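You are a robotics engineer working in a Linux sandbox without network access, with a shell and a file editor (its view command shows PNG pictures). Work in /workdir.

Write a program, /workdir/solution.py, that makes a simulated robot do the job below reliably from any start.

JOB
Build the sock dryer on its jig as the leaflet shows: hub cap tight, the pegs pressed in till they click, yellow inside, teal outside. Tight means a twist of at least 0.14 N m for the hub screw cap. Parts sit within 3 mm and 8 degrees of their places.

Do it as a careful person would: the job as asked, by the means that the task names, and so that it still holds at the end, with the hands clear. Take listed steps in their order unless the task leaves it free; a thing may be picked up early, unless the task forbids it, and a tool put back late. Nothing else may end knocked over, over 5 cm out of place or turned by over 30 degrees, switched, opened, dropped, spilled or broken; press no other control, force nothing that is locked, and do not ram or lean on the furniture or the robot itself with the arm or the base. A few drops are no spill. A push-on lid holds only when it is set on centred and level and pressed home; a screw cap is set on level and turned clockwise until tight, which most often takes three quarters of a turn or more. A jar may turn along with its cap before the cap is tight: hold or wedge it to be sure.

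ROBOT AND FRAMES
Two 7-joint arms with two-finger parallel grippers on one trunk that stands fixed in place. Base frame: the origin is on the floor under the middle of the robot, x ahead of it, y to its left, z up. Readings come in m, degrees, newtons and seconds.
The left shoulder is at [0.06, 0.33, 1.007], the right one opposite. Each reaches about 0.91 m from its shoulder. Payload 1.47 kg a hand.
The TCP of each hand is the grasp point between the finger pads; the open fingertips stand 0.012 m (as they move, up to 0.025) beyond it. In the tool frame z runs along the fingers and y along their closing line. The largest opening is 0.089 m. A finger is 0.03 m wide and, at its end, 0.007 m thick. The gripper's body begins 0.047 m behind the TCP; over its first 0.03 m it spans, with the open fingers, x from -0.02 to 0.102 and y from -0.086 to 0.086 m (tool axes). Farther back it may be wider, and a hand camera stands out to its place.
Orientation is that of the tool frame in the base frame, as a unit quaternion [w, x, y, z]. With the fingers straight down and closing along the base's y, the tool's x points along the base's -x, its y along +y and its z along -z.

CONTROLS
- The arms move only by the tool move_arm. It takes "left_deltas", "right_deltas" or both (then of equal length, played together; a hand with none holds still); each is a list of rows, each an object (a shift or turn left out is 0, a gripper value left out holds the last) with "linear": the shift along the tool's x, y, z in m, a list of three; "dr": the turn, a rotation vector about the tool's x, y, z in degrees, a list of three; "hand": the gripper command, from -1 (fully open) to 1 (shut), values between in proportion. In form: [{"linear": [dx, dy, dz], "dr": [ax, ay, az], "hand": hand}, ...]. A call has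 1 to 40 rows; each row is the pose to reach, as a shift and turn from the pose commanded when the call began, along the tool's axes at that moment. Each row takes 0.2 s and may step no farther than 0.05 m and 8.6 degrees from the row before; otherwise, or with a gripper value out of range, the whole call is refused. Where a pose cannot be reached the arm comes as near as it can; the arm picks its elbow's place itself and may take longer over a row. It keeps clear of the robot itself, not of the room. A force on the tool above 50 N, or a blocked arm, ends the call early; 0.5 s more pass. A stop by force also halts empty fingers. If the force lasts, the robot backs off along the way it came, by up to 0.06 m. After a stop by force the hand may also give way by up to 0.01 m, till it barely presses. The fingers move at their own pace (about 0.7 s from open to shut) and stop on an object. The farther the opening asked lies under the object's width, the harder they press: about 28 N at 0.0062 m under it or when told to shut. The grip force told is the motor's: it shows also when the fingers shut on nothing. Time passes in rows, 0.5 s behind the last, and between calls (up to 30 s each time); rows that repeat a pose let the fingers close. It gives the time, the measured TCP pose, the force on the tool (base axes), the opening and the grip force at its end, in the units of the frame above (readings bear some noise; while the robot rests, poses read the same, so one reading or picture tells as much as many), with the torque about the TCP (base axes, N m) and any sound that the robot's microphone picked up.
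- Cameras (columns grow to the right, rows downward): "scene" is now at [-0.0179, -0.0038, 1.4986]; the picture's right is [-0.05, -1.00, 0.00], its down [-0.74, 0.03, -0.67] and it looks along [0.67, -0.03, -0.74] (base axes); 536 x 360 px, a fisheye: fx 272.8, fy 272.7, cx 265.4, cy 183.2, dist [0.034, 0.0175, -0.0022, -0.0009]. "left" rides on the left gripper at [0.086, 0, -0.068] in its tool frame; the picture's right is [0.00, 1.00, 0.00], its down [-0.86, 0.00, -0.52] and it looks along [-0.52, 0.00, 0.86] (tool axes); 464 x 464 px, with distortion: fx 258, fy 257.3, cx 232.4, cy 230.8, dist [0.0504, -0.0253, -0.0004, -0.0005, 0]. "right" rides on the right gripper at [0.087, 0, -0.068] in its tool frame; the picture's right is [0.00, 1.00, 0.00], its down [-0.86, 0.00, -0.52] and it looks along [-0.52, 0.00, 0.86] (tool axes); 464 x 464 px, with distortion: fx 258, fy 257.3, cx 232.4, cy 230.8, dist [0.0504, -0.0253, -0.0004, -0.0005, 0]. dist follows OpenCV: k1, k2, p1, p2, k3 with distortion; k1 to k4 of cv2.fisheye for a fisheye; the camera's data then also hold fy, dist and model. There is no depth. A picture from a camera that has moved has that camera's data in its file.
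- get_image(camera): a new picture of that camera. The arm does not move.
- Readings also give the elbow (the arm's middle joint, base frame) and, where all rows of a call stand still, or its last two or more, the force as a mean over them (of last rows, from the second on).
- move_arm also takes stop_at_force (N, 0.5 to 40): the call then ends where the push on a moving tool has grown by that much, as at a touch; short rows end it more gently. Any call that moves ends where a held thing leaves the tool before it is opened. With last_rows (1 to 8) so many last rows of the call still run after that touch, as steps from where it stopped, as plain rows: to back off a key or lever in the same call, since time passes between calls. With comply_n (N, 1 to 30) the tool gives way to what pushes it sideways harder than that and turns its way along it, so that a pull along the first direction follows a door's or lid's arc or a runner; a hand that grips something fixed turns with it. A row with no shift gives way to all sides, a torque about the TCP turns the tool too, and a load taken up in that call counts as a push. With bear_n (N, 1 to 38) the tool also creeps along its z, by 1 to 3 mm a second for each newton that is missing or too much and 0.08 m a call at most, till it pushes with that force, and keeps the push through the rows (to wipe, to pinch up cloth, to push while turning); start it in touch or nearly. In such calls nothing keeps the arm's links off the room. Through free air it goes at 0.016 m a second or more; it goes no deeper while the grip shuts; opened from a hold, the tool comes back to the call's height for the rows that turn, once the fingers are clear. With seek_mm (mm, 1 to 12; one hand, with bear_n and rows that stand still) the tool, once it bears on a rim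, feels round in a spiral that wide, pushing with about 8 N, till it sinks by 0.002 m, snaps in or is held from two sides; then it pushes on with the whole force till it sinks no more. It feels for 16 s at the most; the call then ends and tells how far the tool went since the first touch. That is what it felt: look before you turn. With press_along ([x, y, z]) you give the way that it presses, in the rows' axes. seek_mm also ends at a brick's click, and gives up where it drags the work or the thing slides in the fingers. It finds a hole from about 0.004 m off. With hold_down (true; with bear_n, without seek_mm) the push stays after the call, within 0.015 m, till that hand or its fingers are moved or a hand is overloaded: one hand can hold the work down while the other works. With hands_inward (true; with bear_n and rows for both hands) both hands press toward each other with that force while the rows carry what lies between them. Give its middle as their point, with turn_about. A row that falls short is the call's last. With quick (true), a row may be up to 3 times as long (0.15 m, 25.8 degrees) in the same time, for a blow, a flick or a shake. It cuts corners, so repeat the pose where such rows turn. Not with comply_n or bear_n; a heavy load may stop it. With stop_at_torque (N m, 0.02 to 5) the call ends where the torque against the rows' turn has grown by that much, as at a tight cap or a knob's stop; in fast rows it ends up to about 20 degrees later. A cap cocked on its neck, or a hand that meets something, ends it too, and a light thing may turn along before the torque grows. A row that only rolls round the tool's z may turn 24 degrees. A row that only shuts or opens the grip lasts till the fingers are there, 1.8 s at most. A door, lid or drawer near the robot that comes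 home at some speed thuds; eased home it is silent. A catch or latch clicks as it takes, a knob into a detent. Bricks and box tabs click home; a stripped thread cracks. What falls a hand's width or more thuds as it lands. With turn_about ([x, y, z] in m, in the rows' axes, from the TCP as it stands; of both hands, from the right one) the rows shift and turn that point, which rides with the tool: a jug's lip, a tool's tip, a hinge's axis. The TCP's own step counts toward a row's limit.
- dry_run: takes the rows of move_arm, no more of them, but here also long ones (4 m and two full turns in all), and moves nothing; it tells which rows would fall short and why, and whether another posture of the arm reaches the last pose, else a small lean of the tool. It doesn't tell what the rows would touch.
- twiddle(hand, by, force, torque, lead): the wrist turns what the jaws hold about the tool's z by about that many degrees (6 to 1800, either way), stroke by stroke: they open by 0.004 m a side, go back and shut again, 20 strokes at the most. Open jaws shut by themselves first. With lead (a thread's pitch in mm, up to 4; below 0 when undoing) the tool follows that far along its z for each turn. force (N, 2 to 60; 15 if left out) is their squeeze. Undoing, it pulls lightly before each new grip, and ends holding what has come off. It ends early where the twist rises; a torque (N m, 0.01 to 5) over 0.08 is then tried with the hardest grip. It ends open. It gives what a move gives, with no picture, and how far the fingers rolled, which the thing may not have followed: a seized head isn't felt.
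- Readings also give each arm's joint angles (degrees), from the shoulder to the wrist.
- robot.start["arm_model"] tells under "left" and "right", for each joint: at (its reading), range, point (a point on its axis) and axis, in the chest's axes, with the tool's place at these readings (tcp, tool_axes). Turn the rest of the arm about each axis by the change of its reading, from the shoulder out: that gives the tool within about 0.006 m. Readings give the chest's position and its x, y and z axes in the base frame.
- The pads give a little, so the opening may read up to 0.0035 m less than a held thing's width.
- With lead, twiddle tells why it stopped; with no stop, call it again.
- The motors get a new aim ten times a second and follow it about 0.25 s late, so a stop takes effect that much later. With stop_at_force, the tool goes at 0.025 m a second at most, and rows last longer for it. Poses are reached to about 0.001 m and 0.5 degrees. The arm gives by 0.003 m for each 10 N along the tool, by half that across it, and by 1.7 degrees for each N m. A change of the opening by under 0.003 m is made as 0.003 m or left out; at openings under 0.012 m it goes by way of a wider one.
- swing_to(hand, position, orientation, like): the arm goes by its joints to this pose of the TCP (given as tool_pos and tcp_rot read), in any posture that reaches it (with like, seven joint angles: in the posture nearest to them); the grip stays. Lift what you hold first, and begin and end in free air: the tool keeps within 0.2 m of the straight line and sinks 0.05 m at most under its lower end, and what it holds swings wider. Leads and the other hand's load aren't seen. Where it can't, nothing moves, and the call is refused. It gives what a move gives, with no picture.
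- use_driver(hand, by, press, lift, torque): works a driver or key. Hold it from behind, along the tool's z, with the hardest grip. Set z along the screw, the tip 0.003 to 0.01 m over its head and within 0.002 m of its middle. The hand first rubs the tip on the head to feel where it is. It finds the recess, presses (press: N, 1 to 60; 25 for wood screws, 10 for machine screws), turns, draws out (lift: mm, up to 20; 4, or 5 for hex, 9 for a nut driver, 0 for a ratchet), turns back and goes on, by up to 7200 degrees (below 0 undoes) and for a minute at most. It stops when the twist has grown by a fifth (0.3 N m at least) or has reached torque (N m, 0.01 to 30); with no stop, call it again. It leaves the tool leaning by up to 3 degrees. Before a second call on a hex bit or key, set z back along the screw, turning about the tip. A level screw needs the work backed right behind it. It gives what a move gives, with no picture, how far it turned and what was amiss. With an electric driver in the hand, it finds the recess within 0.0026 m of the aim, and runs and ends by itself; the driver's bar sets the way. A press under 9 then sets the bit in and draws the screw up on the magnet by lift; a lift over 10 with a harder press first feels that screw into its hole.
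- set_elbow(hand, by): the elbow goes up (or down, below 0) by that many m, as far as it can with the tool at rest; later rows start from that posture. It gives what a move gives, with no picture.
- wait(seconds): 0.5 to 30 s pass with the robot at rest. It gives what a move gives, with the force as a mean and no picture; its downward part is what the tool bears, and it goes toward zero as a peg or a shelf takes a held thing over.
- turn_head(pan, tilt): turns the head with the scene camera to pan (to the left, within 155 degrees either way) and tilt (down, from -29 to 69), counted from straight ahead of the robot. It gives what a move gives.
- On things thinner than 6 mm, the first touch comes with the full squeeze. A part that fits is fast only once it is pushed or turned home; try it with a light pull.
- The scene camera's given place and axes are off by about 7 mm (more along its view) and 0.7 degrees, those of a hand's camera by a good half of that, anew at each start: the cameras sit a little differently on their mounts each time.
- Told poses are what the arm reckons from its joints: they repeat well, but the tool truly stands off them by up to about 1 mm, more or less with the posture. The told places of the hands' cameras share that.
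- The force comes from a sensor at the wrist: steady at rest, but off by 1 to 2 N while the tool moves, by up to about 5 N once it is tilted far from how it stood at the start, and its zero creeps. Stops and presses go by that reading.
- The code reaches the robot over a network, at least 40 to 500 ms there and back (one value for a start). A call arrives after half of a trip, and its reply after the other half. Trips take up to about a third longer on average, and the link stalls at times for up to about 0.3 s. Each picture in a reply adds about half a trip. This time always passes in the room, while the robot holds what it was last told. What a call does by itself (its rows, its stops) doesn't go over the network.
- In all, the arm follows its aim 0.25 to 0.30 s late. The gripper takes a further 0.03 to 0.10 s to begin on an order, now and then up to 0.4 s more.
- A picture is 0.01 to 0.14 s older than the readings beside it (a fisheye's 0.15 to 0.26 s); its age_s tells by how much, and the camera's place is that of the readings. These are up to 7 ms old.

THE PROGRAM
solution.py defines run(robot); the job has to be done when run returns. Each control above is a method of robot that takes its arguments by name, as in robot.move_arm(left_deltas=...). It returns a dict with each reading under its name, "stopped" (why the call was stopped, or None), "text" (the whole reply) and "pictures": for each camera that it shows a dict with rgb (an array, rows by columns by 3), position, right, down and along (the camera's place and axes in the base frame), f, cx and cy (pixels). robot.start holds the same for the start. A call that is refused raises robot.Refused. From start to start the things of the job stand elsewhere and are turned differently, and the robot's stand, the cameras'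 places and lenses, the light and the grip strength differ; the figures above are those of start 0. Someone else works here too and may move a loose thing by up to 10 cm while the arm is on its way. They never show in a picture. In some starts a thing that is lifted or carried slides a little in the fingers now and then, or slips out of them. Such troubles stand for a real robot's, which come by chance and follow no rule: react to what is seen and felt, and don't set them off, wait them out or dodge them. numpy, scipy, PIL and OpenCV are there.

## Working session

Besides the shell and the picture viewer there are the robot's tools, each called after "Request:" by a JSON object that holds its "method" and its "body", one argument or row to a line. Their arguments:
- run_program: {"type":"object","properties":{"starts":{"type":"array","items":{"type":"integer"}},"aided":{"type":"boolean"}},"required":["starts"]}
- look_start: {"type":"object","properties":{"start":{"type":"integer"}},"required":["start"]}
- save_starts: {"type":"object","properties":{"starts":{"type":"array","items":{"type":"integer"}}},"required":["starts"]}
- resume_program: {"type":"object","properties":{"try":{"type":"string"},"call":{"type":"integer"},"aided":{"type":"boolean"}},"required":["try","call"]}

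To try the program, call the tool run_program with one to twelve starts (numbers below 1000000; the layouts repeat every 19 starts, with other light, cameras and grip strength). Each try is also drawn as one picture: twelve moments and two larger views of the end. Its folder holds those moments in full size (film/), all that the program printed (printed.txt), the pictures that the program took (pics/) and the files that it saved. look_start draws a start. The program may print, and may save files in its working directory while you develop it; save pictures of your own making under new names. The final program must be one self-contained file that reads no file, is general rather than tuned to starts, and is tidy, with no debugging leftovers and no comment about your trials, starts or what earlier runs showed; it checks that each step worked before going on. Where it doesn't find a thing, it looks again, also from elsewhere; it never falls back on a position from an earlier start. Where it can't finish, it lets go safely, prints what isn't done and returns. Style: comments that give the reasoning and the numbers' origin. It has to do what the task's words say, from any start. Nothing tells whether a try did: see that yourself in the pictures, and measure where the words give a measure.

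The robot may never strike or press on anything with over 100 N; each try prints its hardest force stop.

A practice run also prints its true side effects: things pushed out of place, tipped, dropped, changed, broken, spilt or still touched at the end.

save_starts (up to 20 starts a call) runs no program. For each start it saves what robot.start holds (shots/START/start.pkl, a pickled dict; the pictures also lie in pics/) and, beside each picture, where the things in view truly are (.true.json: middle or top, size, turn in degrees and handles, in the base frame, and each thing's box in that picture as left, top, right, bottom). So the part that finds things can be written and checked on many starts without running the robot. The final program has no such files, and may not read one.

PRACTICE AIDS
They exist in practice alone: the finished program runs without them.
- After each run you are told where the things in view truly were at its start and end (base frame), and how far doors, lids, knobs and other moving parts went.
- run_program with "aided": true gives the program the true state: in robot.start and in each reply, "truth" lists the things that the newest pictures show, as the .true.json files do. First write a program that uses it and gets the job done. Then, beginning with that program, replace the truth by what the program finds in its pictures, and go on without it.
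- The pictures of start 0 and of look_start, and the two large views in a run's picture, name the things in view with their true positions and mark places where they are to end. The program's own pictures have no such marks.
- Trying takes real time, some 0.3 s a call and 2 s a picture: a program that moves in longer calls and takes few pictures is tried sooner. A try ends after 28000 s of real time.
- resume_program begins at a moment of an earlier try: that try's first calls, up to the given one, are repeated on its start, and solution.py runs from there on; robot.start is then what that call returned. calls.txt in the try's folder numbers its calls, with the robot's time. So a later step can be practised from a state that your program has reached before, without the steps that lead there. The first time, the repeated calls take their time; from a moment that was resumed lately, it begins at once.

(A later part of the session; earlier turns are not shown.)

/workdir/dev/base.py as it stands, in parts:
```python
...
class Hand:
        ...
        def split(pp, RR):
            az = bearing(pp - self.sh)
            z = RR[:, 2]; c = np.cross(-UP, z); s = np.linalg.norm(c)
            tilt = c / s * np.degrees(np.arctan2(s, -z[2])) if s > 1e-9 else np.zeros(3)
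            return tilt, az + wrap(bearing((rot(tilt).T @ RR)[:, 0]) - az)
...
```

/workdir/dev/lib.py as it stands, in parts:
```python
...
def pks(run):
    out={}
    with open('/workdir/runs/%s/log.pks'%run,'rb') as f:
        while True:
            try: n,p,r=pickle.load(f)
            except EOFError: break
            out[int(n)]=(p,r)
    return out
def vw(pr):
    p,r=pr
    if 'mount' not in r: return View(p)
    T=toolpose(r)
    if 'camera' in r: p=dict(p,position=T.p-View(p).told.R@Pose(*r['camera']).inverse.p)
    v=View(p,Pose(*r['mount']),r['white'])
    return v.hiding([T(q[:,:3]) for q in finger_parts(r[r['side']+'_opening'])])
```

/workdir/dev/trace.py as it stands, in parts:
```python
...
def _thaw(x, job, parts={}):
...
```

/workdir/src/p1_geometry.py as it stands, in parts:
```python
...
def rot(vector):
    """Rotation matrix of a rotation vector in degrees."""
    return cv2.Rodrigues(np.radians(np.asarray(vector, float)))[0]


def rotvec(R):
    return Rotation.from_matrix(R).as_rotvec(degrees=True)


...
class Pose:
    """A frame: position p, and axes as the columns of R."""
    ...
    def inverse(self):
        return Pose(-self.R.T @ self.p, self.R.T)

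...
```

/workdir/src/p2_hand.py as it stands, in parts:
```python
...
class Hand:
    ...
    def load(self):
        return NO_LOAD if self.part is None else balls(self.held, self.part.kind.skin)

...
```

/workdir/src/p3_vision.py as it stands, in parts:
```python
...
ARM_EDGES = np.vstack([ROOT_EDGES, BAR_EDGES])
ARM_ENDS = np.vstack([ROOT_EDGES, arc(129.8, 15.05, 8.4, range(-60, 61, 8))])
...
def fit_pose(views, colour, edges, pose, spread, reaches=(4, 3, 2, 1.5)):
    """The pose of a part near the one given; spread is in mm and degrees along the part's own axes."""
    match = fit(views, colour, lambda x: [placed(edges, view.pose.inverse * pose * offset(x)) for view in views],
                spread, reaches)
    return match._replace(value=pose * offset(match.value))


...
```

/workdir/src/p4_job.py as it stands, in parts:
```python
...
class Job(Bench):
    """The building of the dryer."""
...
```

```bash
cd /workdir; sed -n 331,620p src/p4_job.py
```

```text
        for angle, distance in itertools.product(range(0, 360, 10), np.array([25, 40, 60, 90, 130, 170]) * MM):
            yield part.pose + distance * heading(angle), self.rake, distance

    def shift(self, kind):
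        """Moves a part that cannot be taken where it lies."""
        parts = [part for part in self.parts if part.kind is kind]
        for part in sorted(parts, key=lambda part: self.awkwardness(part, part.pose)):
            now = self.awkwardness(part, part.pose)
            options = [(self.awkwardness(part, end) + 0.15 * distance, end, how)
                       for end, how, distance in self.shifts(part)]
            for cost, end, how in sorted(options, key=lambda option: option[0]):
                if cost < now - 5 * MM and self.slides(part, end) and how(part, end):
                    return
        raise Trouble(f'no {kind.name} lies where it can be taken' if parts else f'no {kind.name} is in sight')

    def drag(self, part, end):
        """Grips an arm wherever there is room and draws it along; tells whether that could be tried."""
        options = []
        for hand, along, turn, lean in itertools.product(self.workers, (36, 98), (0, 180), range(0, 46, 15)):
            grip = pinch(part.pose([along * MM, 0, 2 * MM]), part.pose.yaw + turn, lean, ARM.width)
            held = grip.inverse * part.pose
            options.append((sum(hand.effort(pose * held.inverse, ARM.opening, [part])
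                                for pose in (part.pose, part.pose.towards(end, 0.5), end)), hand, held))
        effort, hand, held = min(options, key=lambda option: option[0])
        if effort == np.inf or hand.posture(part.pose * held.inverse) is None:
            return False
        shift = end.p - part.pose.p
        if self.take(hand, part, held):
            for step in (2 * MM * UP, shift, -2 * MM * UP):
                hand.move(hand.aim + step, careful=True)
            self.set_down(hand)
        return True

    def set_down(self, hand):
        part, pose = hand.part, hand.pose * hand.held
        self.parts.append(part)
        self.move_part(part, level(np.r_[pose.p[:2], part.pose.p[2]], pose.yaw))
        self.let_go(hand)

    def rakes(self, part, end):
        """Ways to hook both fingertips behind a part and pull it to a pose: effort, hand, first pose, pull."""
        opening = RAKE_OPENING[part.kind]
        shift = end.p - part.pose.p
        back, tips = -shift / length(shift), gripper_hull(opening)[:, :3]
        others = set(self.room.solids) - {part} | {'table'}
        for hand, askew, lean, roll in itertools.product(self.workers, (0, -15, 15, -30, 30), range(10, 56, 9),
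                                                         (0,) if part.kind is ARM else (0, -12, 12, -22, 22)):
            yaw = bearing(back) + askew
            twist = abs(wrap(yaw + 90 - part.pose.yaw, 180)) if part.kind is ARM else 0  # the fingers square it
            if twist > 25 or abs(wrap(yaw - hand.azimuth(part.middle))) > 120:
                continue
            R = tool(yaw, lean, roll)
            start = Pose(part.middle - R @ [-15 * MM, 0, fingertip(opening)], R)
            start.p[2] = part.pose.p[2] + 4 * MM - (tips @ R[2]).min()
            if hand.stretch(start) > STRETCH:
                continue
            slack = next(slack for slack in np.arange(10, 200, 3) * MM
                         if hand.gap(start + slack * back, opening, others) > 3 * MM)
            start, pull = start + slack * back, shift - 4 * MM * back
            yield (sum(hand.effort(start + share * pull, opening, [part]) for share in (0, 0.5, 1))
                   + (abs(askew) + twist) / 10), hand, start, pull

    def rake(self, part, end):
        """Rakes a part to a pose; tells whether that could be tried."""
        effort, hand, start, pull = min(self.rakes(part, end), key=lambda way: way[0], default=(np.inf,) * 4)
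        if effort == np.inf or hand.posture(start) is None:
            return False
        self.use(hand).grip(RAKE_OPENING[part.kind])
        before = part.pose.p
        if self.measure(hand, part, start):
            start = start + (part.pose.p - before)
            hand.travel(hand.raised(start, 30 * MM))
            hand.move(start, careful=True)
            hand.move(start + pull, careful=True)
            hand.move(hand.aim + -4 * MM * pull / length(pull), careful=True)
            hand.move(hand.raised(hand.aim, 30 * MM))
            self.find_again(hand, part, end)
        return True

    def find_again(self, hand, part, pose):
        """Looks from above for a part that should now lie about at a pose."""
        self.move_part(part, pose)
        view_pose = hand.viewpoint(part.middle, 0.24, hand.azimuth(part.middle), 30)
        if view_pose is not None:
            hand.travel(view_pose)
            for _, found in self.spot_parts(hand.look()):
                if found.kind is part.kind and length(found.middle - part.middle) < 35 * MM:
                    return self.move_part(part, found.pose)
        raise Trouble(f'the {part.kind.name} did not follow the fingers')

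    # ------------------------------------------------------------------------------ fitting

    def fit_one(self, kind):
        """Fits one more part of a kind, or makes one ready for that."""
        plan = self.plan(kind)
        if plan is None:
            return self.shift(kind)
        hand, slot = plan.hand, plan.slot
        if not self.take(hand, plan.part, plan.held):
            return
        self.lift(hand)
        turn = level([0, 0, 0], plan.turn)
        {ARM: self.seat_arm, CAP: self.set_cap}.get(kind, self.press_peg)(hand, slot, turn)
        self.open[kind].remove(slot)
        self.room.put((kind, slot), *kind.solids(self.seat(kind, slot)))

    def bring(self, hand, seat, points):
        """Carries the part to where the points are in sight, near its seat; gives the view from there."""
        hand.travel(hand.vantage(seat * hand.held.inverse, points))
        view = hand.look()
        self.check_hold(hand, view)
        return hand.past_load(view)

    def hub_shift(self, hand, seat):
        """How far the hub is from its mean place for this hand, as it has play and the arm has errors."""
        view = self.bring(hand, seat, self.hub(HUB_EDGES[:, :3]))
        match = fit_pose([view], 'white', HUB_EDGES, self.hub, (2, 2, 0.8, 0, 0, 0.2))
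        if match.score < 0.5:
            raise Trouble('the hub is not seen well')
        return match.value.p - self.hub.p

    def lower(self, hand, pose, height):
        """Brings the tool exactly over a pose from the given height and lowers it until it is stopped."""
        hand.travel(hand.raised(pose, height + 12 * MM))
        hand.move(pose + height * UP, careful=True)
        return hand.touch(pose, 4 * MM)

    def seat_arm(self, hand, slot, turn):
        seat = self.seat(ARM, slot)
        seat = seat + self.hub_shift(hand, seat)
        pose = Pose(R=(seat * Pose(R=hand.held.R).inverse).R)
        pose = pose + (seat.p - pose.R @ hand.held.p)
        if self.lower(hand, pose, ARM_HEIGHT + 3 * MM) > 2 * MM:
            hand.seek()
            if hand.pose.p[2] > pose.p[2] + 2 * MM:
                raise Trouble('the arm does not go down on its pin')
        self.let_go(hand)
        match = fit_pose([hand.look()], 'white', ARM_EDGES, seat, (1.5, 1.5, 1.5, 0, 1, 2))
        # The hub has 3 mm of play; an arm that is not on its pin stands at least 6 mm higher.
        if match.score < 0.6 or np.any(np.abs(match.value.p - seat.p) > np.array([5, 5, 3]) * MM):
            raise Trouble('the arm does not lie in its slot')

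    def set_cap(self, hand, slot, turn):
        seat = self.seat(CAP, slot) * turn
        seat = seat + self.hub_shift(hand, seat)
        pose = seat * hand.held.inverse
        if self.lower(hand, pose, 9 * MM) > 2.5 * MM:  # on top of the post it would stand 4 mm higher
            hand.seek()
            if hand.pose.p[2] > pose.p[2] + 2.5 * MM:
                raise Trouble('the cap does not go onto its post')
        self.let_go(hand)

    def press_peg(self, hand, slot, turn):
        kind, line = hand.part.kind, self.seat(ARM, slot)
        socket = arc(SOCKETS[kind is TEAL] / MM, 15, 10)[:, :3]
        view = self.bring(hand, on_socket(line, kind) * turn, line(np.vstack([socket] * 12 + [BAR_EDGES[:, :3]])))
        arm = self.fit_seated_arm(view, slot)
        pose = on_socket(arm, kind) * turn * hand.held.inverse
        self.lower(hand, pose, STUD_LENGTH + 6 * MM)
        snapped = hand.press(pose)
        # The arm can still swing on its pin: while the push eases, the peg brings it onto its line.
        pose = Pose(np.r_[pose.p[:2], hand.pose.p[2]], pose.R)
        hand.play([level(arm.p, line.yaw) * arm.inverse * pose if snapped else pose] * 2)
        if not snapped:
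            raise Trouble(f'the {kind.name} did not click')
        self.let_go(hand)

    def fit_seated_arm(self, view, slot):
        """The pose of an arm in the hub, which lets it swing by 6 degrees."""
        line = self.seat(ARM, slot)
        pegs = [self.seat(kind, slot)(kind.skin[:, :3]) for kind in (YELLOW, TEAL) if slot not in self.open[kind]]
        view = view.hiding(pegs + [self.hub(CAP.skin[:, :3])])
        guess = search(view, 'white', BAR_EDGES, line, (3, 9, 6), (1, 1, 1))
        start = np.r_[np.zeros(5), wrap(guess.yaw - line.yaw)]
        start[:2] = line.inverse(guess.p)[:2] / MM
        match = fit([view], 'white', lambda x: [placed(ARM_EDGES, view.pose.inverse * line * offset(x))],
                    (2, 1.5, 0.8, 0, 0, 3), (3, 2, 1.5), start)
        if match.score < 0.5 or match.seen < 0.15:
            raise Trouble('the arm in the hub is not seen well')
        return line * offset(match.value)

    # ------------------------------------------------------------------------------ the cap

    def tighten(self):
        """Turns the cap down in strokes with the hand that needs to lean least."""
        def at(hand, cap, angle, lean):  # the fingertips keep 3 mm over the flange, or they would turn it back
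            return pinch(cap + 5 * MM * UP, hand.azimuth(cap) + angle, lean, CAP.width)

        cap = self.seat(CAP, 0).p
        ways = [(lean - sweep / 2, hand, lean, sweep) for hand in self.workers for lean in range(0, 46, 3)
                for sweep in (54, 39, 24) if all(hand.effort(at(hand, cap, angle, lean), CAP.opening, [(CAP, 0)]) < np.inf
                                                 for angle in (-sweep, 0, sweep))]
        if not ways:
            raise Trouble('no hand can turn the cap')
        _, hand, lean, sweep = min(ways, key=lambda way: way[0])
        self.use(hand).grip(CAP.opening)
        turned = 0
        while turned < 6 * 360:  # it takes about three turns
            hand.travel(hand.vantage(at(hand, cap, 0, lean), cap + CAP_EDGES[:, :3]))
            match = fit_pose([hand.look()], 'teal', CAP_EDGES, level(cap), (2, 2, 3, 0, 0, 0), (6, 4, 2, 1.5))
            if match.score < 0.6:
                raise Trouble('the cap is not on its post')
            cap, angle = match.value.p, 0
            hand.travel(hand.raised(at(hand, cap, 0, lean), 30 * MM))
            hand.move(at(hand, cap, 0, lean), careful=True)
            for _ in range(360 // (2 * sweep)):
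                hand.play([at(hand, cap, step, lean) for step in np.linspace(angle, sweep, 17)[1:]])
                hand.grip(0)
                if abs(hand.opening - CAP.width) > 2.5 * MM:
                    raise Trouble('the fingers missed the cap')
                rest = hand.reading('ft_torque')[2]
                stopped = hand.play([at(hand, cap, step, lean) for step in np.arange(sweep - 3, -sweep - 1, -3)],
                                    stop_at_torque=0.12)
                angle = wrap(hand.pose.yaw - hand.azimuth(cap)) if stopped else -sweep
                for _ in range(12 if stopped else 0):
                    angle -= 1.5
                    hand.play([at(hand, cap, angle, lean)])
                    self.tight = hand.reading('ft_torque')[2] - rest > 0.19
                    if self.tight:
                        hand.play([hand.pose])
                        break
                turned += sweep - angle
                hand.grip(CAP.opening)
                if self.tight:
                    break
            hand.move(hand.raised(hand.aim, 30 * MM))
            if self.tight:
                return self.room.put((CAP, 0), *CAP.solids(self.hub))
        raise Trouble('the cap does not get tight')

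    # ------------------------------------------------------------------------------ the whole

    def recover(self):
        for hand in self.workers:
            if hand.part is not None and hand.opening < 5 * MM:
                hand.part = None
            if hand.part is not None:
                raise Trouble('still holding')
            hand.aim = hand.pose
            if hand.gap(hand.pose, hand.opening) < 20 * MM:
                hand.move(hand.raised(hand.pose, 40 * MM))
        self.survey()

    def persist(self, step, done):
        """Repeats a step until it is done, with a fresh look after each trouble."""
        troubles = 0
        for _ in range(40):
            if done():
                return
            try:
                step()
            except Trouble as trouble:
                troubles += 1
                if troubles > 3:
                    raise
                print(f'Looking again, as {trouble}.')
                self.recover()
        raise Trouble('it makes no headway')

    def prepare(self):
        self.set_up()
        self.survey()

    def build(self):
        self.prepare()
        for kind in (ARM, CAP, YELLOW, TEAL):
            self.persist(lambda: self.fit_one(kind), lambda: not self.open[kind])
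            if kind is CAP:
                self.persist(self.tighten, lambda: self.tight)


RAKE_OPENING = {ARM: 50 * MM, CAP: 16 * MM}


def on_socket(arm, kind):
    """The pose of a peg that is home in its socket of an arm."""
    return arm * Pose([SOCKETS[kind is TEAL], 0, SOCKET_TOP + PEG_LENGTH - STUD_LENGTH])


def run(robot):
    job = Job(robot)
    try:
        job.build()
    except Trouble as trouble:
        print(f'Giving up, as {trouble}.')
        return
    for hand in job.hands:
        job.park(hand)
```

```bash
cd /workdir; cat dev/trace.py dev/lib.py dev/build.sh dev/tr.sh dev/tc.sh dev/pics.py dev/resume.py dev/sub.py; ls runs | tail -12
```

```text
# ======== development trace (not part of the final program)
import pickle, time, traceback
np.set_printoptions(precision=1, suppress=True, linewidth=200)
_LOG = []; _T = open('trace.txt', 'w'); _JOB = []; _N = [0]; _LAST = [0]
def _t(*a): print('#%d' % _N[0], *a, file=_T, flush=True)
def _P(p): return '%s/%.1f' % (p.p * 1000, p.yaw)
_call, _picture = Link.call, Link.picture
def call(self, control, **kw):
    _N[0] += 1
    r = _call(self, control, **kw); _LAST[0] = _N[0]
    if control == 'wait': return r
    side = kw.get('hand') or ('left' if 'left_deltas' in kw else 'right')
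    extra = [l[:110] for l in r['text'].split('\n') if not l.startswith(('left_', 'right_', 'chest', 'head', 'time', 'left joints', 'right joints', 'stops so'))]
    opts = {k: v for k, v in kw.items() if k.startswith(('stop', 'bear', 'seek'))}
    rows = kw.get(side + '_deltas', [])
    _t('    ', control[:5], side[0], len(rows), opts or '', np.array(r[side + '_tool_pos']) * 1000, 'F', np.array(r[side + '_contact_force']), 'Tz', r[side + '_ft_torque'][2], 'w', r[side + '_opening'], extra or '')
    return r
def picture(self, camera):
    _N[0] += 1
    reply = self.robot.get_image(camera=camera); p = reply['pictures'][camera]
    h = [h for h in getattr(_JOB[0], 'hands', []) if h.side == camera] if _JOB else []
    info = dict(self.readings, pictures=None, side=camera, arm_model=None, truth=reply.get('truth'))
    if h and hasattr(h[0], 'camera'): info['camera'] = (h[0].camera.p, h[0].camera.R)
    if h: info.update(mount=(h[0].mount.p, h[0].mount.R), white=h[0].white, held=h[0].part and (h[0].part.kind.name, h[0].held.p, h[0].held.R), hub=_JOB[0].hub and (_JOB[0].hub.p, _JOB[0].hub.R))
    with open('log.pks', 'ab') as f: pickle.dump((str(_N[0]), p, info), f)
    _t('  picture', camera)
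    return p
Link.call, Link.picture = call, picture
def _wrap(cls, name, before=None, after=None):
    f = getattr(cls, name)
    def g(*a, **k):
        if before: _t(name, before(*a, **k))
        try: r = f(*a, **k)
        except Trouble as e:
            _t(name, 'TROUBLE', e); raise
        if after and not (r is False and name in ('rake', 'drag')): _t(name, '->', after(r, *a, **k))
        return r
    setattr(cls, name, g)
def _lean(p): return round(float(np.degrees(np.arctan2(p.R[2, 0], -p.R[2, 2]))))
_wrap(Bench, 'calibrate', after=lambda r, s, h: (h.side, r is not None, h.mount.p * 1000, np.round(rotvec(h.mount.R) * 10), _P(s.hub)))
_wrap(Bench, 'survey', after=lambda r, s: ' '.join('%s%s' % (p.kind.name[0], _P(p.pose) if p.kind in (ARM, CAP) else '') for p in s.parts))
_wrap(Job, 'plan', after=lambda r, s, k: r and (k.name, r.hand.side, _P(r.part.pose), 'slot %.0f' % wrap(s.hub.yaw + 60 * r.slot), 'yaw %.0f' % (r.part.pose * r.held.inverse).yaw, 'lean', _lean(r.part.pose * r.held.inverse), r.turn))
_wrap(Job, 'measure', after=lambda r, s, h, p, pose: (r, _P(p.pose)))
_wrap(Job, 'hub_shift', after=lambda r, *a: r * 1000)
_wrap(Job, 'lower', after=lambda r, s, h, p, *a: '%.1f goal %s' % (r * 1000, _P(p)))
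_wrap(Job, 'fit_seated_arm', after=lambda r, s, v, slot: _P(s.seat(ARM, slot).inverse * r))
_wrap(Hand, 'press', after=lambda r, h, p: (r, 'dz %.1f' % ((h.pose.p - p.p)[2] * 1000), h.force))
for _n in ('rake', 'drag'): _wrap(Job, _n, after=lambda r, s, p, e: (r, _P(p.pose), _P(e)))
def _freeze(x):
    if isinstance(x, Pose): return ('@pose', x.p, x.R)
    if isinstance(x, Kind): return ('@kind', x.name)
    if isinstance(x, Part): return ('@part', id(x), _freeze(vars(x)))
    if isinstance(x, Hand): return ('@hand', x.side)
    if isinstance(x, dict): return ('@dict', [(_freeze(k), _freeze(v)) for k, v in x.items()])
    if isinstance(x, (list, tuple, set)): return ('@' + type(x).__name__, [_freeze(v) for v in x])
    return x
def _thaw(x, job, parts={}):
    if not isinstance(x, tuple): return x
    if x[0] == '@pose': return Pose(*x[1:])
    if x[0] == '@kind': return next(k for k in (ARM, CAP, YELLOW, TEAL) if k.name == x[1])
    if x[0] == '@part':
        if x[1] not in parts: parts[x[1]] = Part.__new__(Part); vars(parts[x[1]]).update(_thaw(x[2], job))
        return parts[x[1]]
    if x[0] == '@hand': return next(h for h in job.hands if h.side == x[1])
    if x[0] == '@dict': return {_thaw(k, job): _thaw(v, job) for k, v in x[1]}
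    return dict(list=list, tuple=tuple, set=set)[x[0][1:]](_thaw(v, job) for v in x[1])
def _save(s, *a):
    state = _freeze([{k: v for k, v in vars(s).items() if k not in ('link', 'room', 'hands')}, vars(s.room)]
                    + [{k: getattr(h, k) for k in ('aim', 'part', 'held', 'camera', 'mount', 'white')} for h in s.hands])
    with open('states.pks', 'ab') as f: pickle.dump((_LAST[0], state), f)
    return 'STATE %d %s t=%.0f' % (_LAST[0], a[0].name if a else '', s.link.readings['time_s'])
def _restore(s, state):
    for obj, d in zip([s, s.room] + s.hands, _thaw(state, s)): vars(obj).update(d)
_wrap(Job, 'fit_one', before=_save); _wrap(Job, 'tighten', before=_save, after=lambda *a: '')
_hold = Job.check_hold
def check_hold(s, h, v):
    b = h.held; _hold(s, h, v); d = b.inverse * h.held; _t('hold', d.p * 1000, rotvec(d.R))
Job.check_hold = check_hold
_fit = fit
def fit(views, colour, model, spread, reaches, start=0):
    m = _fit(views, colour, model, spread, reaches, start)
    if not any(f.name in ('spot_parts', 'calibrate') for f in traceback.extract_stack()): _t('  fit', m.value, '%.2f %.2f' % (m.score, m.seen))
    return m
_init = Job.__init__
def init(s, robot): _JOB[:] = [s]; _init(s, robot)
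Job.__init__ = init
import pickle, time, sys
for _f in ('p1_geometry','p2_hand','p3_vision'): exec(open('/workdir/src/%s.py'%_f).read())
np.set_printoptions(precision=2, suppress=True, linewidth=200)
def load(run): return {n:(p,r) for n,p,r in pickle.load(open('/workdir/runs/%s/log.pkl'%run,'rb'))}
def toolpose(r,side=None):
    side=side or r['side']
    return Pose(r[side+'_tool_pos'], Rotation.from_quat(np.roll(r[side+'_tcp_rot'],-1)).as_matrix())
def calib(A, side):
    v=View(A[side+'hub0'][0]); h=spot_jig(v,np.array([.71,.03,.82]),0.06,0.82+BOARD+np.arange(-0.06,0.061,0.005))
    m=fit_hub(v,h); vs=[View(A[side+'hub%d'%i][0]) for i in (0,1,2,5,6)]
    cams=[toolpose(A[side+'hub%d'%i][1]).inverse*v.told for i,v in zip((0,1,2,5,6),vs)]
    cam=Pose(np.mean([c.p for c in cams],0),Rotation.from_matrix([c.R for c in cams]).mean().as_matrix())
    vs=[View(A[side+'hub%d'%i][0]) for i in (0,1,2,5,6)]
    c=calibrate(vs,[fit_hub(v,m.value.p).value for v in vs],cam)
    rgb,seen=v.colours(rim(c.value[1].p+BOARD*UP,0.1)[None]); white=255*np.median(rgb[seen],0)/BOARD_COLOUR
    return c.value[0],c.value[1],white,c.score
def view_of(pr,mount,white):
    p,r=pr; T=toolpose(r)
    return View(p,mount,white).hiding([T(q[:,:3]) for q in finger_parts(r[r['side']+'_opening'])])
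def draw(v,sets,sc=2,mask=True):
    im=np.uint8(np.clip(v.rgb[...,::-1]*220,0,255)); 
    if mask: im[v.clear==0,0]=160
    im=cv2.resize(im,None,fx=sc,fy=sc,interpolation=cv2.INTER_CUBIC)
    for pts in sets:
        for u in v.project(pts): cv2.circle(im,tuple(np.int32(np.round(((u+0.5)*sc-0.5)*16))),10,(0,0,255),-1,cv2.LINE_AA,4)
    return im[::-1,::-1]
def tile(ims,w):
    ims=list(ims)
    while len(ims)%w: ims.append(ims[0]*0)
    cv2.imwrite('/tmp/v.png',np.vstack([np.hstack(ims[i:i+w]) for i in range(0,len(ims),w)]))
class FakeRobot:
    class Refused(Exception): pass
    def __init__(s,n): s.start=pickle.load(open('/workdir/shots/%d/start.pkl'%n,'rb'))
def pks(run):
    out={}
    with open('/workdir/runs/%s/log.pks'%run,'rb') as f:
        while True:
            try: n,p,r=pickle.load(f)
            except EOFError: break
            out[int(n)]=(p,r)
    return out
def vw(pr):
    p,r=pr
    if 'mount' not in r: return View(p)
    T=toolpose(r)
    if 'camera' in r: p=dict(p,position=T.p-View(p).told.R@Pose(*r['camera']).inverse.p)
    v=View(p,Pose(*r['mount']),r['white'])
    return v.hiding([T(q[:,:3]) for q in finger_parts(r[r['side']+'_opening'])])
#!/bin/sh
# build.sh [dev files...] : concatenates the sources (and any development files) into solution.py
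cd /workdir
python3 - "$@" <<'PY'
import sys
parts=[open('src/%s.py'%n).read().strip('\n') for n in ('p1_geometry','p3_vision','p2_hand','p4_job')]
open('solution.py','w').write('\n\n\n'.join(parts)+'\n'+''.join(open(f).read() for f in sys.argv[1:]))
PY
python3 -m py_compile solution.py && rm -rf __pycache__
#!/bin/sh
# tr.sh RUN [from] [to]: the trace without calls and pictures
awk -v a=${2:-0} -v b=${3:-99999} '{n=substr($1,2)+0} n>=a && n<=b' /workdir/runs/$1/trace.txt | grep -v '^#[0-9]*      \|  picture ' | grep -v '(False, ' | cut -c1-150
#!/bin/sh
awk -v a=${2:-0} -v b=${3:-99999} '{n=substr($1,2)+0} n>=a && n<=b' /workdir/runs/$1/trace.txt | sed "s/{'stop_at_force': \([0-9]*\)}/s\1/; s/the force on the tool changed.*//" | cut -c1-190
exec(open('/workdir/dev/lib.py').read())
L=pks(sys.argv[1]); ns=[int(a) for a in sys.argv[2:]]
sc=2 if len(ns)==1 else 1.4 if len(ns)<=4 else 1
ims=[]
for n in ns:
    im=cv2.resize(L[n][0]['rgb'][...,::-1],(464,464)); im=cv2.resize(im,None,fx=sc,fy=sc,interpolation=cv2.INTER_CUBIC)
    cv2.putText(im,str(n),(5,20),0,0.7,(0,0,255),2); ims.append(im)
tile(ims,min(len(ims),2 if len(ims)<=4 else 3))
# resume.py RUN CALL [extra dev files]: builds solution.py with the state saved at that call of that run
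import sys,pickle,base64,zlib,subprocess
run,call=sys.argv[1],int(sys.argv[2]); state=None
with open('/workdir/runs/%s/states.pks'%run,'rb') as f:
    while True:
        try: n,s=pickle.load(f)
        except EOFError: break
        if n==call: state=s
open('/tmp/res.py','w').write('''
import base64, zlib
def _resumed(s): _restore(s, pickle.loads(zlib.decompress(base64.b64decode(%r)))); _N[0] = _LAST[0] = %d
Job.prepare = _resumed
'''%(base64.b64encode(zlib.compress(pickle.dumps(state))),call))
assert state
subprocess.run(['dev/build.sh','dev/trace.py','/tmp/res.py']+sys.argv[3:],cwd='/workdir')
def sub(f,a,b):
    f={'g':'/workdir/src/p1_geometry.py','h':'/workdir/src/p2_hand.py','v':'/workdir/src/p3_vision.py','j':'/workdir/src/p4_job.py','t':'/workdir/dev/trace.py'}.get(f,f)
    s=open(f).read(); assert s.count(a)==1,(f,a,s.count(a))
    open(f,'w').write(s.replace(a,b))
def span(f,a,b,new):
    "replaces from a up to (not including) b"
    f={'g':'/workdir/src/p1_geometry.py','h':'/workdir/src/p2_hand.py','v':'/workdir/src/p3_vision.py','j':'/workdir/src/p4_job.py','t':'/workdir/dev/trace.py'}.get(f,f)
    s=open(f).read(); assert s.count(a)==1,(f,a,s.count(a)); i=s.index(a); k=s.index(b,i+1) if b else len(s)
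    open(f,'w').write(s[:i]+new+s[k:])
014_start0
015_start0
016_start0
017_start0
018_start0
019_start0
020_start39
020_start43
020_start44
020_start47
020_start52
020_start56
```

View /workdir/start0/pics/000_scene.png

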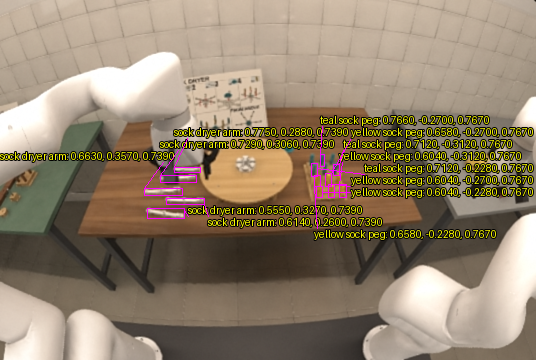

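```bash
cd /workdir; ls shots; python3 - <<'E'
import json,glob,numpy as np
for s in range(19):
    f=glob.glob('shots/%d/pics/*scene*.true.json'%s)
    if not f: continue
    d=json.load(open(f[0]))
    d=d if isinstance(d,list) else d.get('things',d)
    if s==0: print(d[0])
    print(s,' '.join('(%d,%d)/%d'%(t['middle'][0]*1000,t['middle'][1]*1000,t.get('turn',t.get('turn_deg',0))) for t in d if 'arm' in t['name']) if 'middle' in d[0] else '')
E
```

```text
0
1
10
11
12
13
14
15
16
17
18
2
3
4
5
6
7
8
9
{'name': 'sock dryer arm', 'centre': [0.555, 0.327, 0.739], 'size': [0.148, 0.017, 0.018], 'yaw': 78.0, 'tilt': 0, 'foot_top_z': [0.73, 0.748], 'box': [147, 208, 184, 218]}
0 
1 
2 
3 
4 
5 
6 
7 
8 
9 
10 
11 
12 
13 
14 
15 
16 
17 
18 
```

```bash
cd /workdir; python3 - <<'E'
import json,glob,numpy as np
for s in range(19):
    seen={}
    for f in glob.glob('shots/%d/pics/*.true.json'%s):
        d=json.load(open(f))
        d=d if isinstance(d,list) else d.get('things',d)
        for t in d:
            if 'arm' in t['name']: seen[tuple(t['centre'])]=t['yaw']
    print(s,' '.join('(%d,%d)/%d'%(c[0]*1000,c[1]*1000,y) for c,y in sorted(seen.items())))
E
for r in 39 43 44 47 52 56; do echo == $r; cat runs/020_start$r/printed.txt | head -5; dev/tr.sh 020_start$r | grep -E 'survey|plan|rake|drag|TROUBLE' | cut -c1-200 | head -14; done
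```

```text
0 (555,327)/78 (614,260)/85 (663,357)/92 (729,306)/90 (775,288)/86 (831,285)/77
1 (528,296)/79 (590,328)/84 (641,327)/85 (709,342)/70 (783,363)/89 (877,336)/109
2 (505,311)/87 (603,309)/93 (652,323)/101 (721,262)/79 (776,325)/85 (871,314)/52
3 (518,362)/90 (604,374)/100 (668,343)/89 (718,367)/94 (775,346)/101 (842,270)/100
4 (554,243)/88 (615,288)/99 (665,330)/90 (718,379)/91 (776,375)/75 (858,351)/92
5 (555,293)/78 (615,304)/92 (669,330)/93 (726,351)/96 (780,338)/94 (873,250)/116
6 (232,650)/136 (267,752)/135 (286,663)/130 (364,722)/140 (475,791)/139
7 (545,257)/98 (590,244)/88 (649,383)/93 (704,275)/100 (778,294)/89 (869,244)/110
8 (540,240)/93 (590,378)/82 (649,372)/87 (716,336)/100 (776,304)/83 (911,258)/82
9 (568,225)/94 (610,316)/92 (674,246)/87 (728,359)/91 (771,354)/88 (847,323)/116
10 (509,247)/93 (597,318)/81 (662,348)/79 (720,311)/88 (765,347)/86 (859,297)/89
11 (540,319)/65 (622,315)/98 (677,375)/92 (716,369)/93 (773,353)/97 (833,372)/99
12 (529,213)/110 (595,379)/89 (659,294)/97 (712,371)/92 (753,307)/86 (892,311)/88
13 (530,351)/96 (620,365)/98 (668,367)/86 (724,369)/90 (776,335)/90 (896,335)/114
14 (546,200)/97 (594,366)/99 (668,281)/89 (714,323)/90 (779,266)/86 (855,290)/84
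15 (519,296)/83 (614,360)/83 (663,255)/89 (717,365)/99 (774,281)/85 (898,257)/77
16 (559,215)/88 (596,248)/89 (665,298)/91 (715,324)/89 (773,300)/79 (857,282)/87
17 (524,334)/94 (587,327)/94 (665,291)/97 (721,339)/82 (786,304)/90 (876,301)/67
18 (551,301)/69 (621,343)/91 (667,329)/90 (716,372)/79 (778,323)/82 (853,345)/90
== 39
Looking again, as the arm is not where it was.
Looking again, as no arm lies where it can be taken.
Looking again, as no arm lies where it can be taken.
Giving up, as no arm lies where it can be taken.
#57 survey -> t t t t y y y y y y t t a[898.1 274.9 729.9]/109.4 c[ 881.9 -198.6  729.6]/0.0 a[687.8 281.3 730.1]/70.3 a[515.3 232.  730.3]/79.2 a[781
#57 plan -> ('arm', 'left', '[515.3 232.  730.3]/79.2', 'slot -90', 'yaw 79', 'lean', 25, 0)
#80 plan -> ('arm', 'left', '[582.3 263.2 730. ]/83.9', 'slot 30', 'yaw 84', 'lean', 20, 0)
#103 plan -> ('arm', 'left', '[635.6 262.2 730.3]/85.3', 'slot -30', 'yaw 85', 'lean', 20, 0)
#126 plan -> ('arm', 'left', '[687.8 281.3 730.1]/70.3', 'slot 90', 'yaw -110', 'lean', 0, 0)
#150 plan -> None
#163 rake -> (True, '[727.6 298.3 729.6]/90.0', '[721.5 298.1 730.3]/88.9')
#163 plan -> ('arm', 'left', '[727.6 298.3 729.6]/90.0', 'slot -150', 'yaw -90', 'lean', 0, 0)
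#186 plan -> None
#192 measure TROUBLE the arm is not where it was
#192 rake TROUBLE the arm is not where it was
#192 fit_one TROUBLE the arm is not where it was
#214 survey -> t t t y y t t y t y y y c[ 882.1 -198.8  729.6]/0.0 a[949.1 197.4 729.3]/110.8
#214 plan -> None
== 43
Looking again, as the left hand was stopped on its way.
Looking again, as the arm does not lie in the fingers as it should.
Giving up, as still holding.
#57 survey -> t t y y t t y y y y t t a[541.3 230.  729.7]/77.9 a[732.4 286.7 729.7]/96.1 a[672.1 265.2 729.8]/92.6 c[ 856.9 -133.2  729. ]/0.0 a[783.
#57 plan -> ('arm', 'left', '[541.3 230.  729.7]/77.9', 'slot -90', 'yaw 78', 'lean', 25, 0)
#80 plan -> ('arm', 'left', '[617.6 239.2 729.4]/92.4', 'slot 30', 'yaw 92', 'lean', 20, 0)
#103 plan -> ('arm', 'left', '[672.1 265.2 729.8]/92.6', 'slot -30', 'yaw 93', 'lean', 20, 0)
#125 plan -> ('arm', 'left', '[732.4 286.7 729.7]/96.1', 'slot 90', 'yaw -84', 'lean', 0, 0)
#149 plan -> ('arm', 'left', '[783.9 273.6 729.9]/94.4', 'slot -150', 'yaw -86', 'lean', 10, 0)
#174 plan -> None
#188 rake -> (True, '[886.3 191.4 729.5]/111.9', '[877.  197.5 729.4]/116.4')
#188 plan -> None
#195 rake TROUBLE the left hand was stopped on its way
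#195 fit_one TROUBLE the left hand was stopped on its way
#218 survey -> t t t y y y y y y t t t a[749.5 242.2 729.4]/90.0 c[ 857.  -133.1  729.1]/0.0
#218 plan -> ('arm', 'left', '[749.5 242.2 729.4]/90.0', 'slot 150', 'yaw -90', 'lean', 0, 0)
#232 hub_shift TROUBLE the arm does not lie in the fingers as it should
== 44
Looking again, as the arm does not lie in the fingers as it should.
Giving up, as still holding.
#42 survey -> t t y y t y t y y t t y c[755.8 453.6 729.6]/0.0 a[313.5 705.8 729.5]/134.7 a[525.8 748.  730.3]/139.3 a[278.7 604.2 730.2]/135.7 a[415.
#42 plan -> ('arm', 'left', '[201.8 526.7 730.4]/114.1', 'slot -105', 'yaw 114', 'lean', 0, 0)
#65 plan -> ('arm', 'left', '[278.7 604.2 730.2]/135.7', 'slot 135', 'yaw -44', 'lean', 0, 0)
#87 plan -> ('arm', 'left', '[328.4 612.9 730. ]/129.9', 'slot -45', 'yaw 130', 'lean', 0, 0)
#101 hub_shift TROUBLE the arm does not lie in the fingers as it should
#101 fit_one TROUBLE the arm does not lie in the fingers as it should
== 47
Looking again, as the arm did not follow the fingers.
Giving up, as swing_to was refused: it found no way there; nothing moved.
#57 survey -> t t t t y y y t t y y y a[728.8 293.2 730.1]/90.9 a[768.6 288.7 730.3]/88.4 a[572.9 160.2 730.1]/94.5 a[611.6 251.1 729.8]/91.8 c[ 831.3
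#57 plan -> ('arm', 'left', '[572.9 160.2 730.1]/94.5', 'slot 90', 'yaw -85', 'lean', 10, 0)
#80 plan -> ('arm', 'left', '[611.6 251.1 729.8]/91.8', 'slot -90', 'yaw 92', 'lean', 25, 0)
#104 plan -> ('arm', 'left', '[728.8 293.2 730.1]/90.9', 'slot 30', 'yaw 91', 'lean', 20, 0)
#128 plan -> ('arm', 'left', '[768.6 288.7 730.3]/88.4', 'slot -30', 'yaw 88', 'lean', 20, 0)
#151 plan -> None
#165 rake TROUBLE the arm did not follow the fingers
#165 fit_one TROUBLE the arm did not follow the fingers
#176 survey TROUBLE swing_to was refused: it found no way there; nothing moved
== 52
Looking again, as no arm lies where it can be taken.
Looking again, as no arm lies where it can be taken.
Looking again, as no arm lies where it can be taken.
Giving up, as no arm lies where it can be taken.
#57 survey -> t t t y y y y t y y t t a[848.6 225.4 730.3]/83.8 a[714.8 258.4 730.4]/90.2 c[ 836.5 -187.   729.8]/0.0 a[775.3 201.7 730.3]/86.0 a[553.
#57 plan -> ('arm', 'left', '[553.5 135.5 730.3]/96.6', 'slot 90', 'yaw -83', 'lean', 15, 0)
#80 plan -> ('arm', 'left', '[604.8 301.5 729.9]/99.4', 'slot -90', 'yaw 99', 'lean', 25, 0)
#104 plan -> ('arm', 'left', '[667.3 216.3 730.6]/88.8', 'slot -150', 'yaw -91', 'lean', 0, 0)
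#127 plan -> ('arm', 'left', '[714.8 258.4 730.4]/90.2', 'slot 30', 'yaw 90', 'lean', 20, 0)
#151 plan -> None
#164 rake -> (True, '[822.2 240.2 730.1]/79.8', '[817.9 251.1 730.3]/83.8')
#164 plan -> None
#164 fit_one TROUBLE no arm lies where it can be taken
#185 survey -> t t t t y y t y y y y t a[822.5 240.2 730.4]/79.8 c[ 836.5 -187.1  729.8]/0.0 a[775.4 201.8 730.4]/86.0
#185 plan -> None
#185 fit_one TROUBLE no arm lies where it can be taken
#205 survey -> t t t y t y y y y t y t a[822.5 240.2 730. ]/79.7 c[ 836.6 -187.   729.8]/0.0 a[775.6 201.7 730.4]/86.0
#205 plan -> None
== 56
Looking again, as no cap lies where it can be taken.
Looking again, as no cap lies where it can be taken.
Looking again, as no cap lies where it can be taken.
Giving up, as swing_to was refused: it found no way there; nothing moved.
#57 survey -> t t t t y y y y t y y t a[702.4 308.7 729.2]/79.1 a[526.5 241.1 729.1]/69.3 c[ 874.7 -130.5  729. ]/0.0 a[666.7 264.3 729.1]/90.0 a[852.
#57 plan -> ('arm', 'left', '[526.5 241.1 729.1]/69.3', 'slot -90', 'yaw 69', 'lean', 25, 0)
#80 plan -> ('arm', 'left', '[622.2 277.9 729.1]/91.4', 'slot 30', 'yaw 91', 'lean', 20, 0)
#104 plan -> ('arm', 'left', '[666.7 264.3 729.1]/90.0', 'slot -30', 'yaw 90', 'lean', 20, 0)
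#127 plan -> ('arm', 'left', '[702.4 308.7 729.2]/79.1', 'slot 90', 'yaw -101', 'lean', 0, 0)
#151 plan -> ('arm', 'left', '[768.4 258.9 728.9]/82.4', 'slot -150', 'yaw -98', 'lean', 0, 0)
#175 plan -> None
#189 rake -> (True, '[729.9 281.4 728.8]/89.9', '[722.2 280.7 729.2]/90.4')
#189 plan -> ('arm', 'left', '[729.9 281.4 728.8]/89.9', 'slot 150', 'yaw -90', 'lean', 0, 0)
#212 plan -> None
#212 fit_one TROUBLE no cap lies where it can be taken
#233 survey -> t t t t y y y y y t y t c[ 874.7 -130.5  729. ]/0.0
#233 plan -> None
#233 fit_one TROUBLE no cap lies where it can be taken
```

```bash
cd /workdir; dev/tc.sh 020_start43 180 200 | grep -v picture | cut -c1-170; echo; dev/tc.sh 020_start47 152 166 | grep -v picture| cut -c1-170; grep -i -E "arm|side effect|pushed|tipped" runs/020_start47/*.txt | grep -v trace.txt | grep -v calls.txt | head -8; ls runs/020_start47
```

```text
#180   fit [-0.  -0.4  0.1  0.   0.   0. ] 1.00 0.91
#180 measure -> (True, '[901.9 193.2 729.6]/116.4')
#181      move_ l 4  [912.4 244.  790. ] F [ 0.2 -0.4  0.2] Tz 0.04 w 0.05 
#182      move_ l 7 s6 [912.7 242.3 760.3] F [ 0.3 -0.2  0.1] Tz 0.01 w 0.05 
#183      move_ l 6 s6 [883.2 248.1 760.2] F [ 0.3 -0.1  0.4] Tz 0.02 w 0.05 
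#184      move_ l 1 s6 [887.9 247.4 760.7] F [ 0.1 -0.3  0.1] Tz 0.03 w 0.05 
#185      move_ l 2  [887.7 247.  789.5] F [0.5 0.  0.4] Tz -0.01 w 0.05 
#186      swing l 0  [811.4 257.8 876. ] F [ 0.1 -0.1  0.2] Tz 0.01 w 0.05 
#188 rake -> (True, '[886.3 191.4 729.5]/111.9', '[877.  197.5 729.4]/116.4')
#188 fit_one STATE 187 arm t=281
#188 plan -> None
#189      swing l 0  [831.8 222.2 840. ] F [ 0.1 -0.6  0.1] Tz 0.06 w 0.05 
#190      move_ l 5 s6 [831.4 222.5 819.7] F [ 0.4 -0.3  0.3] Tz 0.04 w 0.05 
#192   fit [ 0.1 -0.2  0.1  0.   0.  -0. ] 1.00 0.88
#192 measure -> (True, '[886.4 191.6 729.6]/111.9')
#193      move_ l 4  [906.5 222.6 789.6] F [ 0.5 -0.3  0.1] Tz 0.03 w 0.05 
#194      move_ l 7 s6 [906.5 222.6 760.2] F [ 0.3 -0.4  0.2] Tz 0.04 w 0.05 
#195      move_ l 35 s6 [762.7 306.1 760. ] F [ 0.6 -0.2  0. ] Tz 0.02 w 0.05 ['stopped in row 35 (left hand): 
#195 rake TROUBLE the left hand was stopped on its way
#195 fit_one TROUBLE the left hand was stopped on its way
#196      move_ l 2  [762.8 306.3 800.3] F [ 0.5 -0.2  0.1] Tz 0.03 w 0.05 
#197      move_ l 4  [762.8 306.4 889.7] F [ 0.4 -0.1  0.1] Tz 0.01 w 0.05 
#198      swing l 0  [ 225.7  615.8 1056.8] F [ 0.1  0.  -0.1] Tz 0.0 w 0.05 
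#199      swing r 0  [ 488.2 -188.5  948. ] F [ 0.5  0.6 -0.1] Tz -0.04 w 0.0888 

#152      move_ l 2  [763.3  -1.3 877.3] F [-0.1  0.   0.2] Tz 0.0 w 0.05 
#153      move_ l 1  [763.6  -1.3 896.7] F [-0.3 -0.2 -0.1] Tz 0.02 w 0.05 
#154      swing l 0  [821.7 268.3 846.5] F [-0.3  0.   0. ] Tz 0.0 w 0.05 
#155      move_ l 2  [822.2 268.  806.6] F [-0.3  0.   0. ] Tz 0.0 w 0.05 
#157   fit [ 0.4 -0.5 -0.8  0.   0.   0. ] 0.96 1.00
#157 measure -> (True, '[875.6 264.7 729.6]/115.7')
#158      move_ l 4  [891.9 304.8 790.8] F [-0.5  0.   0. ] Tz -0.01 w 0.05 
#159      move_ l 7 s6 [892.2 306.1 761.2] F [-0.5  0.   0. ] Tz 0.0 w 0.05 
#160      move_ l 35 s6 [728.3 365.9 760.5] F [-0.1  0.2  1.4] Tz -0.02 w 0.05 
#161      move_ l 1 s6 [732.5 364.6 760.5] F [-0.2  0.   0.1] Tz -0.01 w 0.05 
#162      move_ l 2  [731.9 364.  790.4] F [-0.6  0.2  0.3] Tz -0.02 w 0.05 
#163      swing l 0  [650.8 377.2 877.6] F [-0.3  0.   0.4] Tz 0.0 w 0.05 
#165 rake TROUBLE the arm did not follow the fingers
#165 fit_one TROUBLE the arm did not follow the fingers
#166      swing l 0  [ 224.7  615.7 1057.1] F [ 0.  -0.1  0. ] Tz 0.0 w 0.05 
runs/020_start47/printed.txt:Looking again, as the arm did not follow the fingers.
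calls.txt
film
film.png
log.pks
pics
printed.txt
solution.py
states.pks
trace.txt
```

```bash
cd /workdir
cat > dev/off.py <<'E'
# offline job from a saved state: job(run, call); moves teleport and are checked for clearance
import pickle, time, sys, os
os.chdir('/tmp')
for _f in ('p1_geometry','p3_vision','p2_hand','p4_job'): exec(open('/workdir/src/%s.py'%_f).read())
np.set_printoptions(precision=1, suppress=True, linewidth=200)
_src=open('/workdir/dev/trace.py').read(); exec(_src[_src.index('def _thaw'):_src.index('def _save')])
def P(p): return '%s/%.0f' % (p.p[:2] * 1000, p.yaw)
class Fake:
    class Refused(Exception): pass
    def __init__(s,n): s.start=pickle.load(open('/workdir/shots/%d/start.pkl'%n,'rb'))
    def get_image(s,camera): return s.start
def states(run):
    out={}
    with open('/workdir/runs/%s/states.pks'%run,'rb') as f:
        while True:
            try: n,s=pickle.load(f)
            except EOFError: return out
            out[n]=s
def job(run,call=None):
    j=Job(Fake(int(run.split('start')[1])%19)); S=states(run); s=S[call or max(S)]
    for obj,d in zip([j,j.room]+j.hands,_thaw(s,j,{}) if 0 else _thaw(s,j)): vars(obj).update(d)
    return j
E
cat > /tmp/t.py <<'E'
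exec(open('/workdir/dev/lib.py').read())
for run in ('020_start43','020_start44'):
    L=pks(run)
    for n,(p,r) in L.items():
        if not r.get('held') or r['held'][0]!='arm': continue
        v=vw((p,r)); T=v.told*Pose(*r['camera']).inverse; held=Pose(*r['held'][1:])
        best=None
        for pitch in sorted(range(-44,45,2),key=abs):
            pad=Pose([0,0,0.02]); g=pad*Pose(R=rot([0,pitch,0]))*pad.inverse*held
            m=fit_pose([v],'white',ARM_EDGES,T*g,(4,.5,4,0,4,.5),(6,4,2,1.5))
            if best is None or m.score>best.score: best=m;bp=pitch
            if m.score>0.9: break
        d=(T*held).inverse*best.value
        grip=held.inverse([0,0,0.02])
        ends=fit_pose([v],'white',ARM_ENDS,best.value,np.zeros(6),[1.5])
        print(run[-2:],n,bp,'%.2f %.2f ends %.2f %.2f'%(best.score,best.seen,ends.score,ends.seen),'move at pad',(d(grip)-grip)*1000,'pitch(+tip down) %.1f'%rotvec(d.R)[1],'camside',np.sign(held.R[0,0]))
E
python3 /tmp/t.py
```

```text
43 67 0 0.96 0.76 ends 0.94 0.78 move at pad [ 0.06  0.08 -0.13] pitch(+tip down) 0.1 camside 1.0
43 72 0 0.97 0.76 ends 0.94 0.78 move at pad [ 0.03  0.03 -0.03] pitch(+tip down) 0.2 camside 1.0
43 91 0 0.98 0.76 ends 1.00 0.77 move at pad [ 0.32 -0.12 -0.04] pitch(+tip down) 0.1 camside 1.0
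43 95 0 0.97 0.74 ends 0.95 0.73 move at pad [ 0.   -0.   -0.01] pitch(+tip down) 0.1 camside 1.0
43 113 0 0.99 0.74 ends 1.00 0.73 move at pad [ 0.09 -0.03  0.48] pitch(+tip down) 0.2 camside 1.0
43 117 0 0.86 0.74 ends 0.86 0.73 move at pad [ 0.31  0.04 -1.29] pitch(+tip down) 4.0 camside 1.0
43 136 0 0.92 0.67 ends 0.94 0.83 move at pad [-0.9   0.18  1.17] pitch(+tip down) 0.2 camside -1.0
43 141 0 0.91 0.67 ends 0.96 0.83 move at pad [ 0.03 -0.01 -0.05] pitch(+tip down) -0.0 camside -1.0
43 161 0 0.91 0.56 ends 0.94 0.60 move at pad [-0.35 -0.05  0.52] pitch(+tip down) 0.2 camside -1.0
43 166 0 0.96 0.53 ends 0.94 0.60 move at pad [ 0.94 -0.09 -1.24] pitch(+tip down) -0.9 camside -1.0
43 228 0 0.89 0.67 ends 0.96 0.83 move at pad [-1.33  0.16  0.99] pitch(+tip down) 0.2 camside -1.0
43 232 2 0.90 0.63 ends 0.96 0.83 move at pad [ 0.61 -0.02 -1.53] pitch(+tip down) 2.8 camside -1.0
44 52 0 0.94 0.60 ends 1.00 0.47 move at pad [ 0.21 -0.02  0.16] pitch(+tip down) 0.0 camside 1.0
44 57 0 0.88 0.61 ends 0.89 0.47 move at pad [ 0.03 -0.   -0.05] pitch(+tip down) 0.2 camside 1.0
44 75 0 0.93 0.65 ends 0.94 0.83 move at pad [-0.63 -0.15  0.84] pitch(+tip down) 0.2 camside -1.0
44 79 0 0.93 0.65 ends 1.00 0.83 move at pad [-0.2   0.01  0.17] pitch(+tip down) 0.1 camside -1.0
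44 97 0 0.93 0.63 ends 1.00 0.47 move at pad [ 0.01  0.07 -0.38] pitch(+tip down) 0.0 camside 1.0
44 101 30 0.75 0.58 ends 0.88 0.68 move at pad [ 0.13 -0.13 -2.21] pitch(+tip down) -30.7 camside 1.0
```

```bash
cd /workdir; grep -n "def pushes\|def rakes\|def put_back" src/p4_job.py; dev/tc.sh 020_start44 96 102 | cut -c1-150; python3 dev/pics.py 020_start44 97 101
```

```text
370:    def rakes(self, part, end):
#97   picture left
#97   fit [ 0.   0.  -0.4  0.   0.   0. ] 0.93 0.63
#97   fit [0. 0. 0. 0. 0. 0.] 1.00 0.47
#97 hold [ 0.   0.  -0.4] [0. 0. 0.]
#98      move_ l 4  [305.3 640.6 874.7] F [ 0.   0.1 -0.6] Tz 0.0 w 0.0119 
#99      swing l 0  [507.  567.8 880.1] F [ 0.1  0.1 -0.1] Tz 0.0 w 0.0119 
#101   picture left
#101   fit [ 2.   0.3  0.8  0.  -1.2  0.3] 0.09 0.55
#101   fit [0. 0. 0. 0. 0. 0.] 0.09 0.38
#101 hub_shift TROUBLE the arm does not lie in the fingers as it should
#101 fit_one TROUBLE the arm does not lie in the fingers as it should
```

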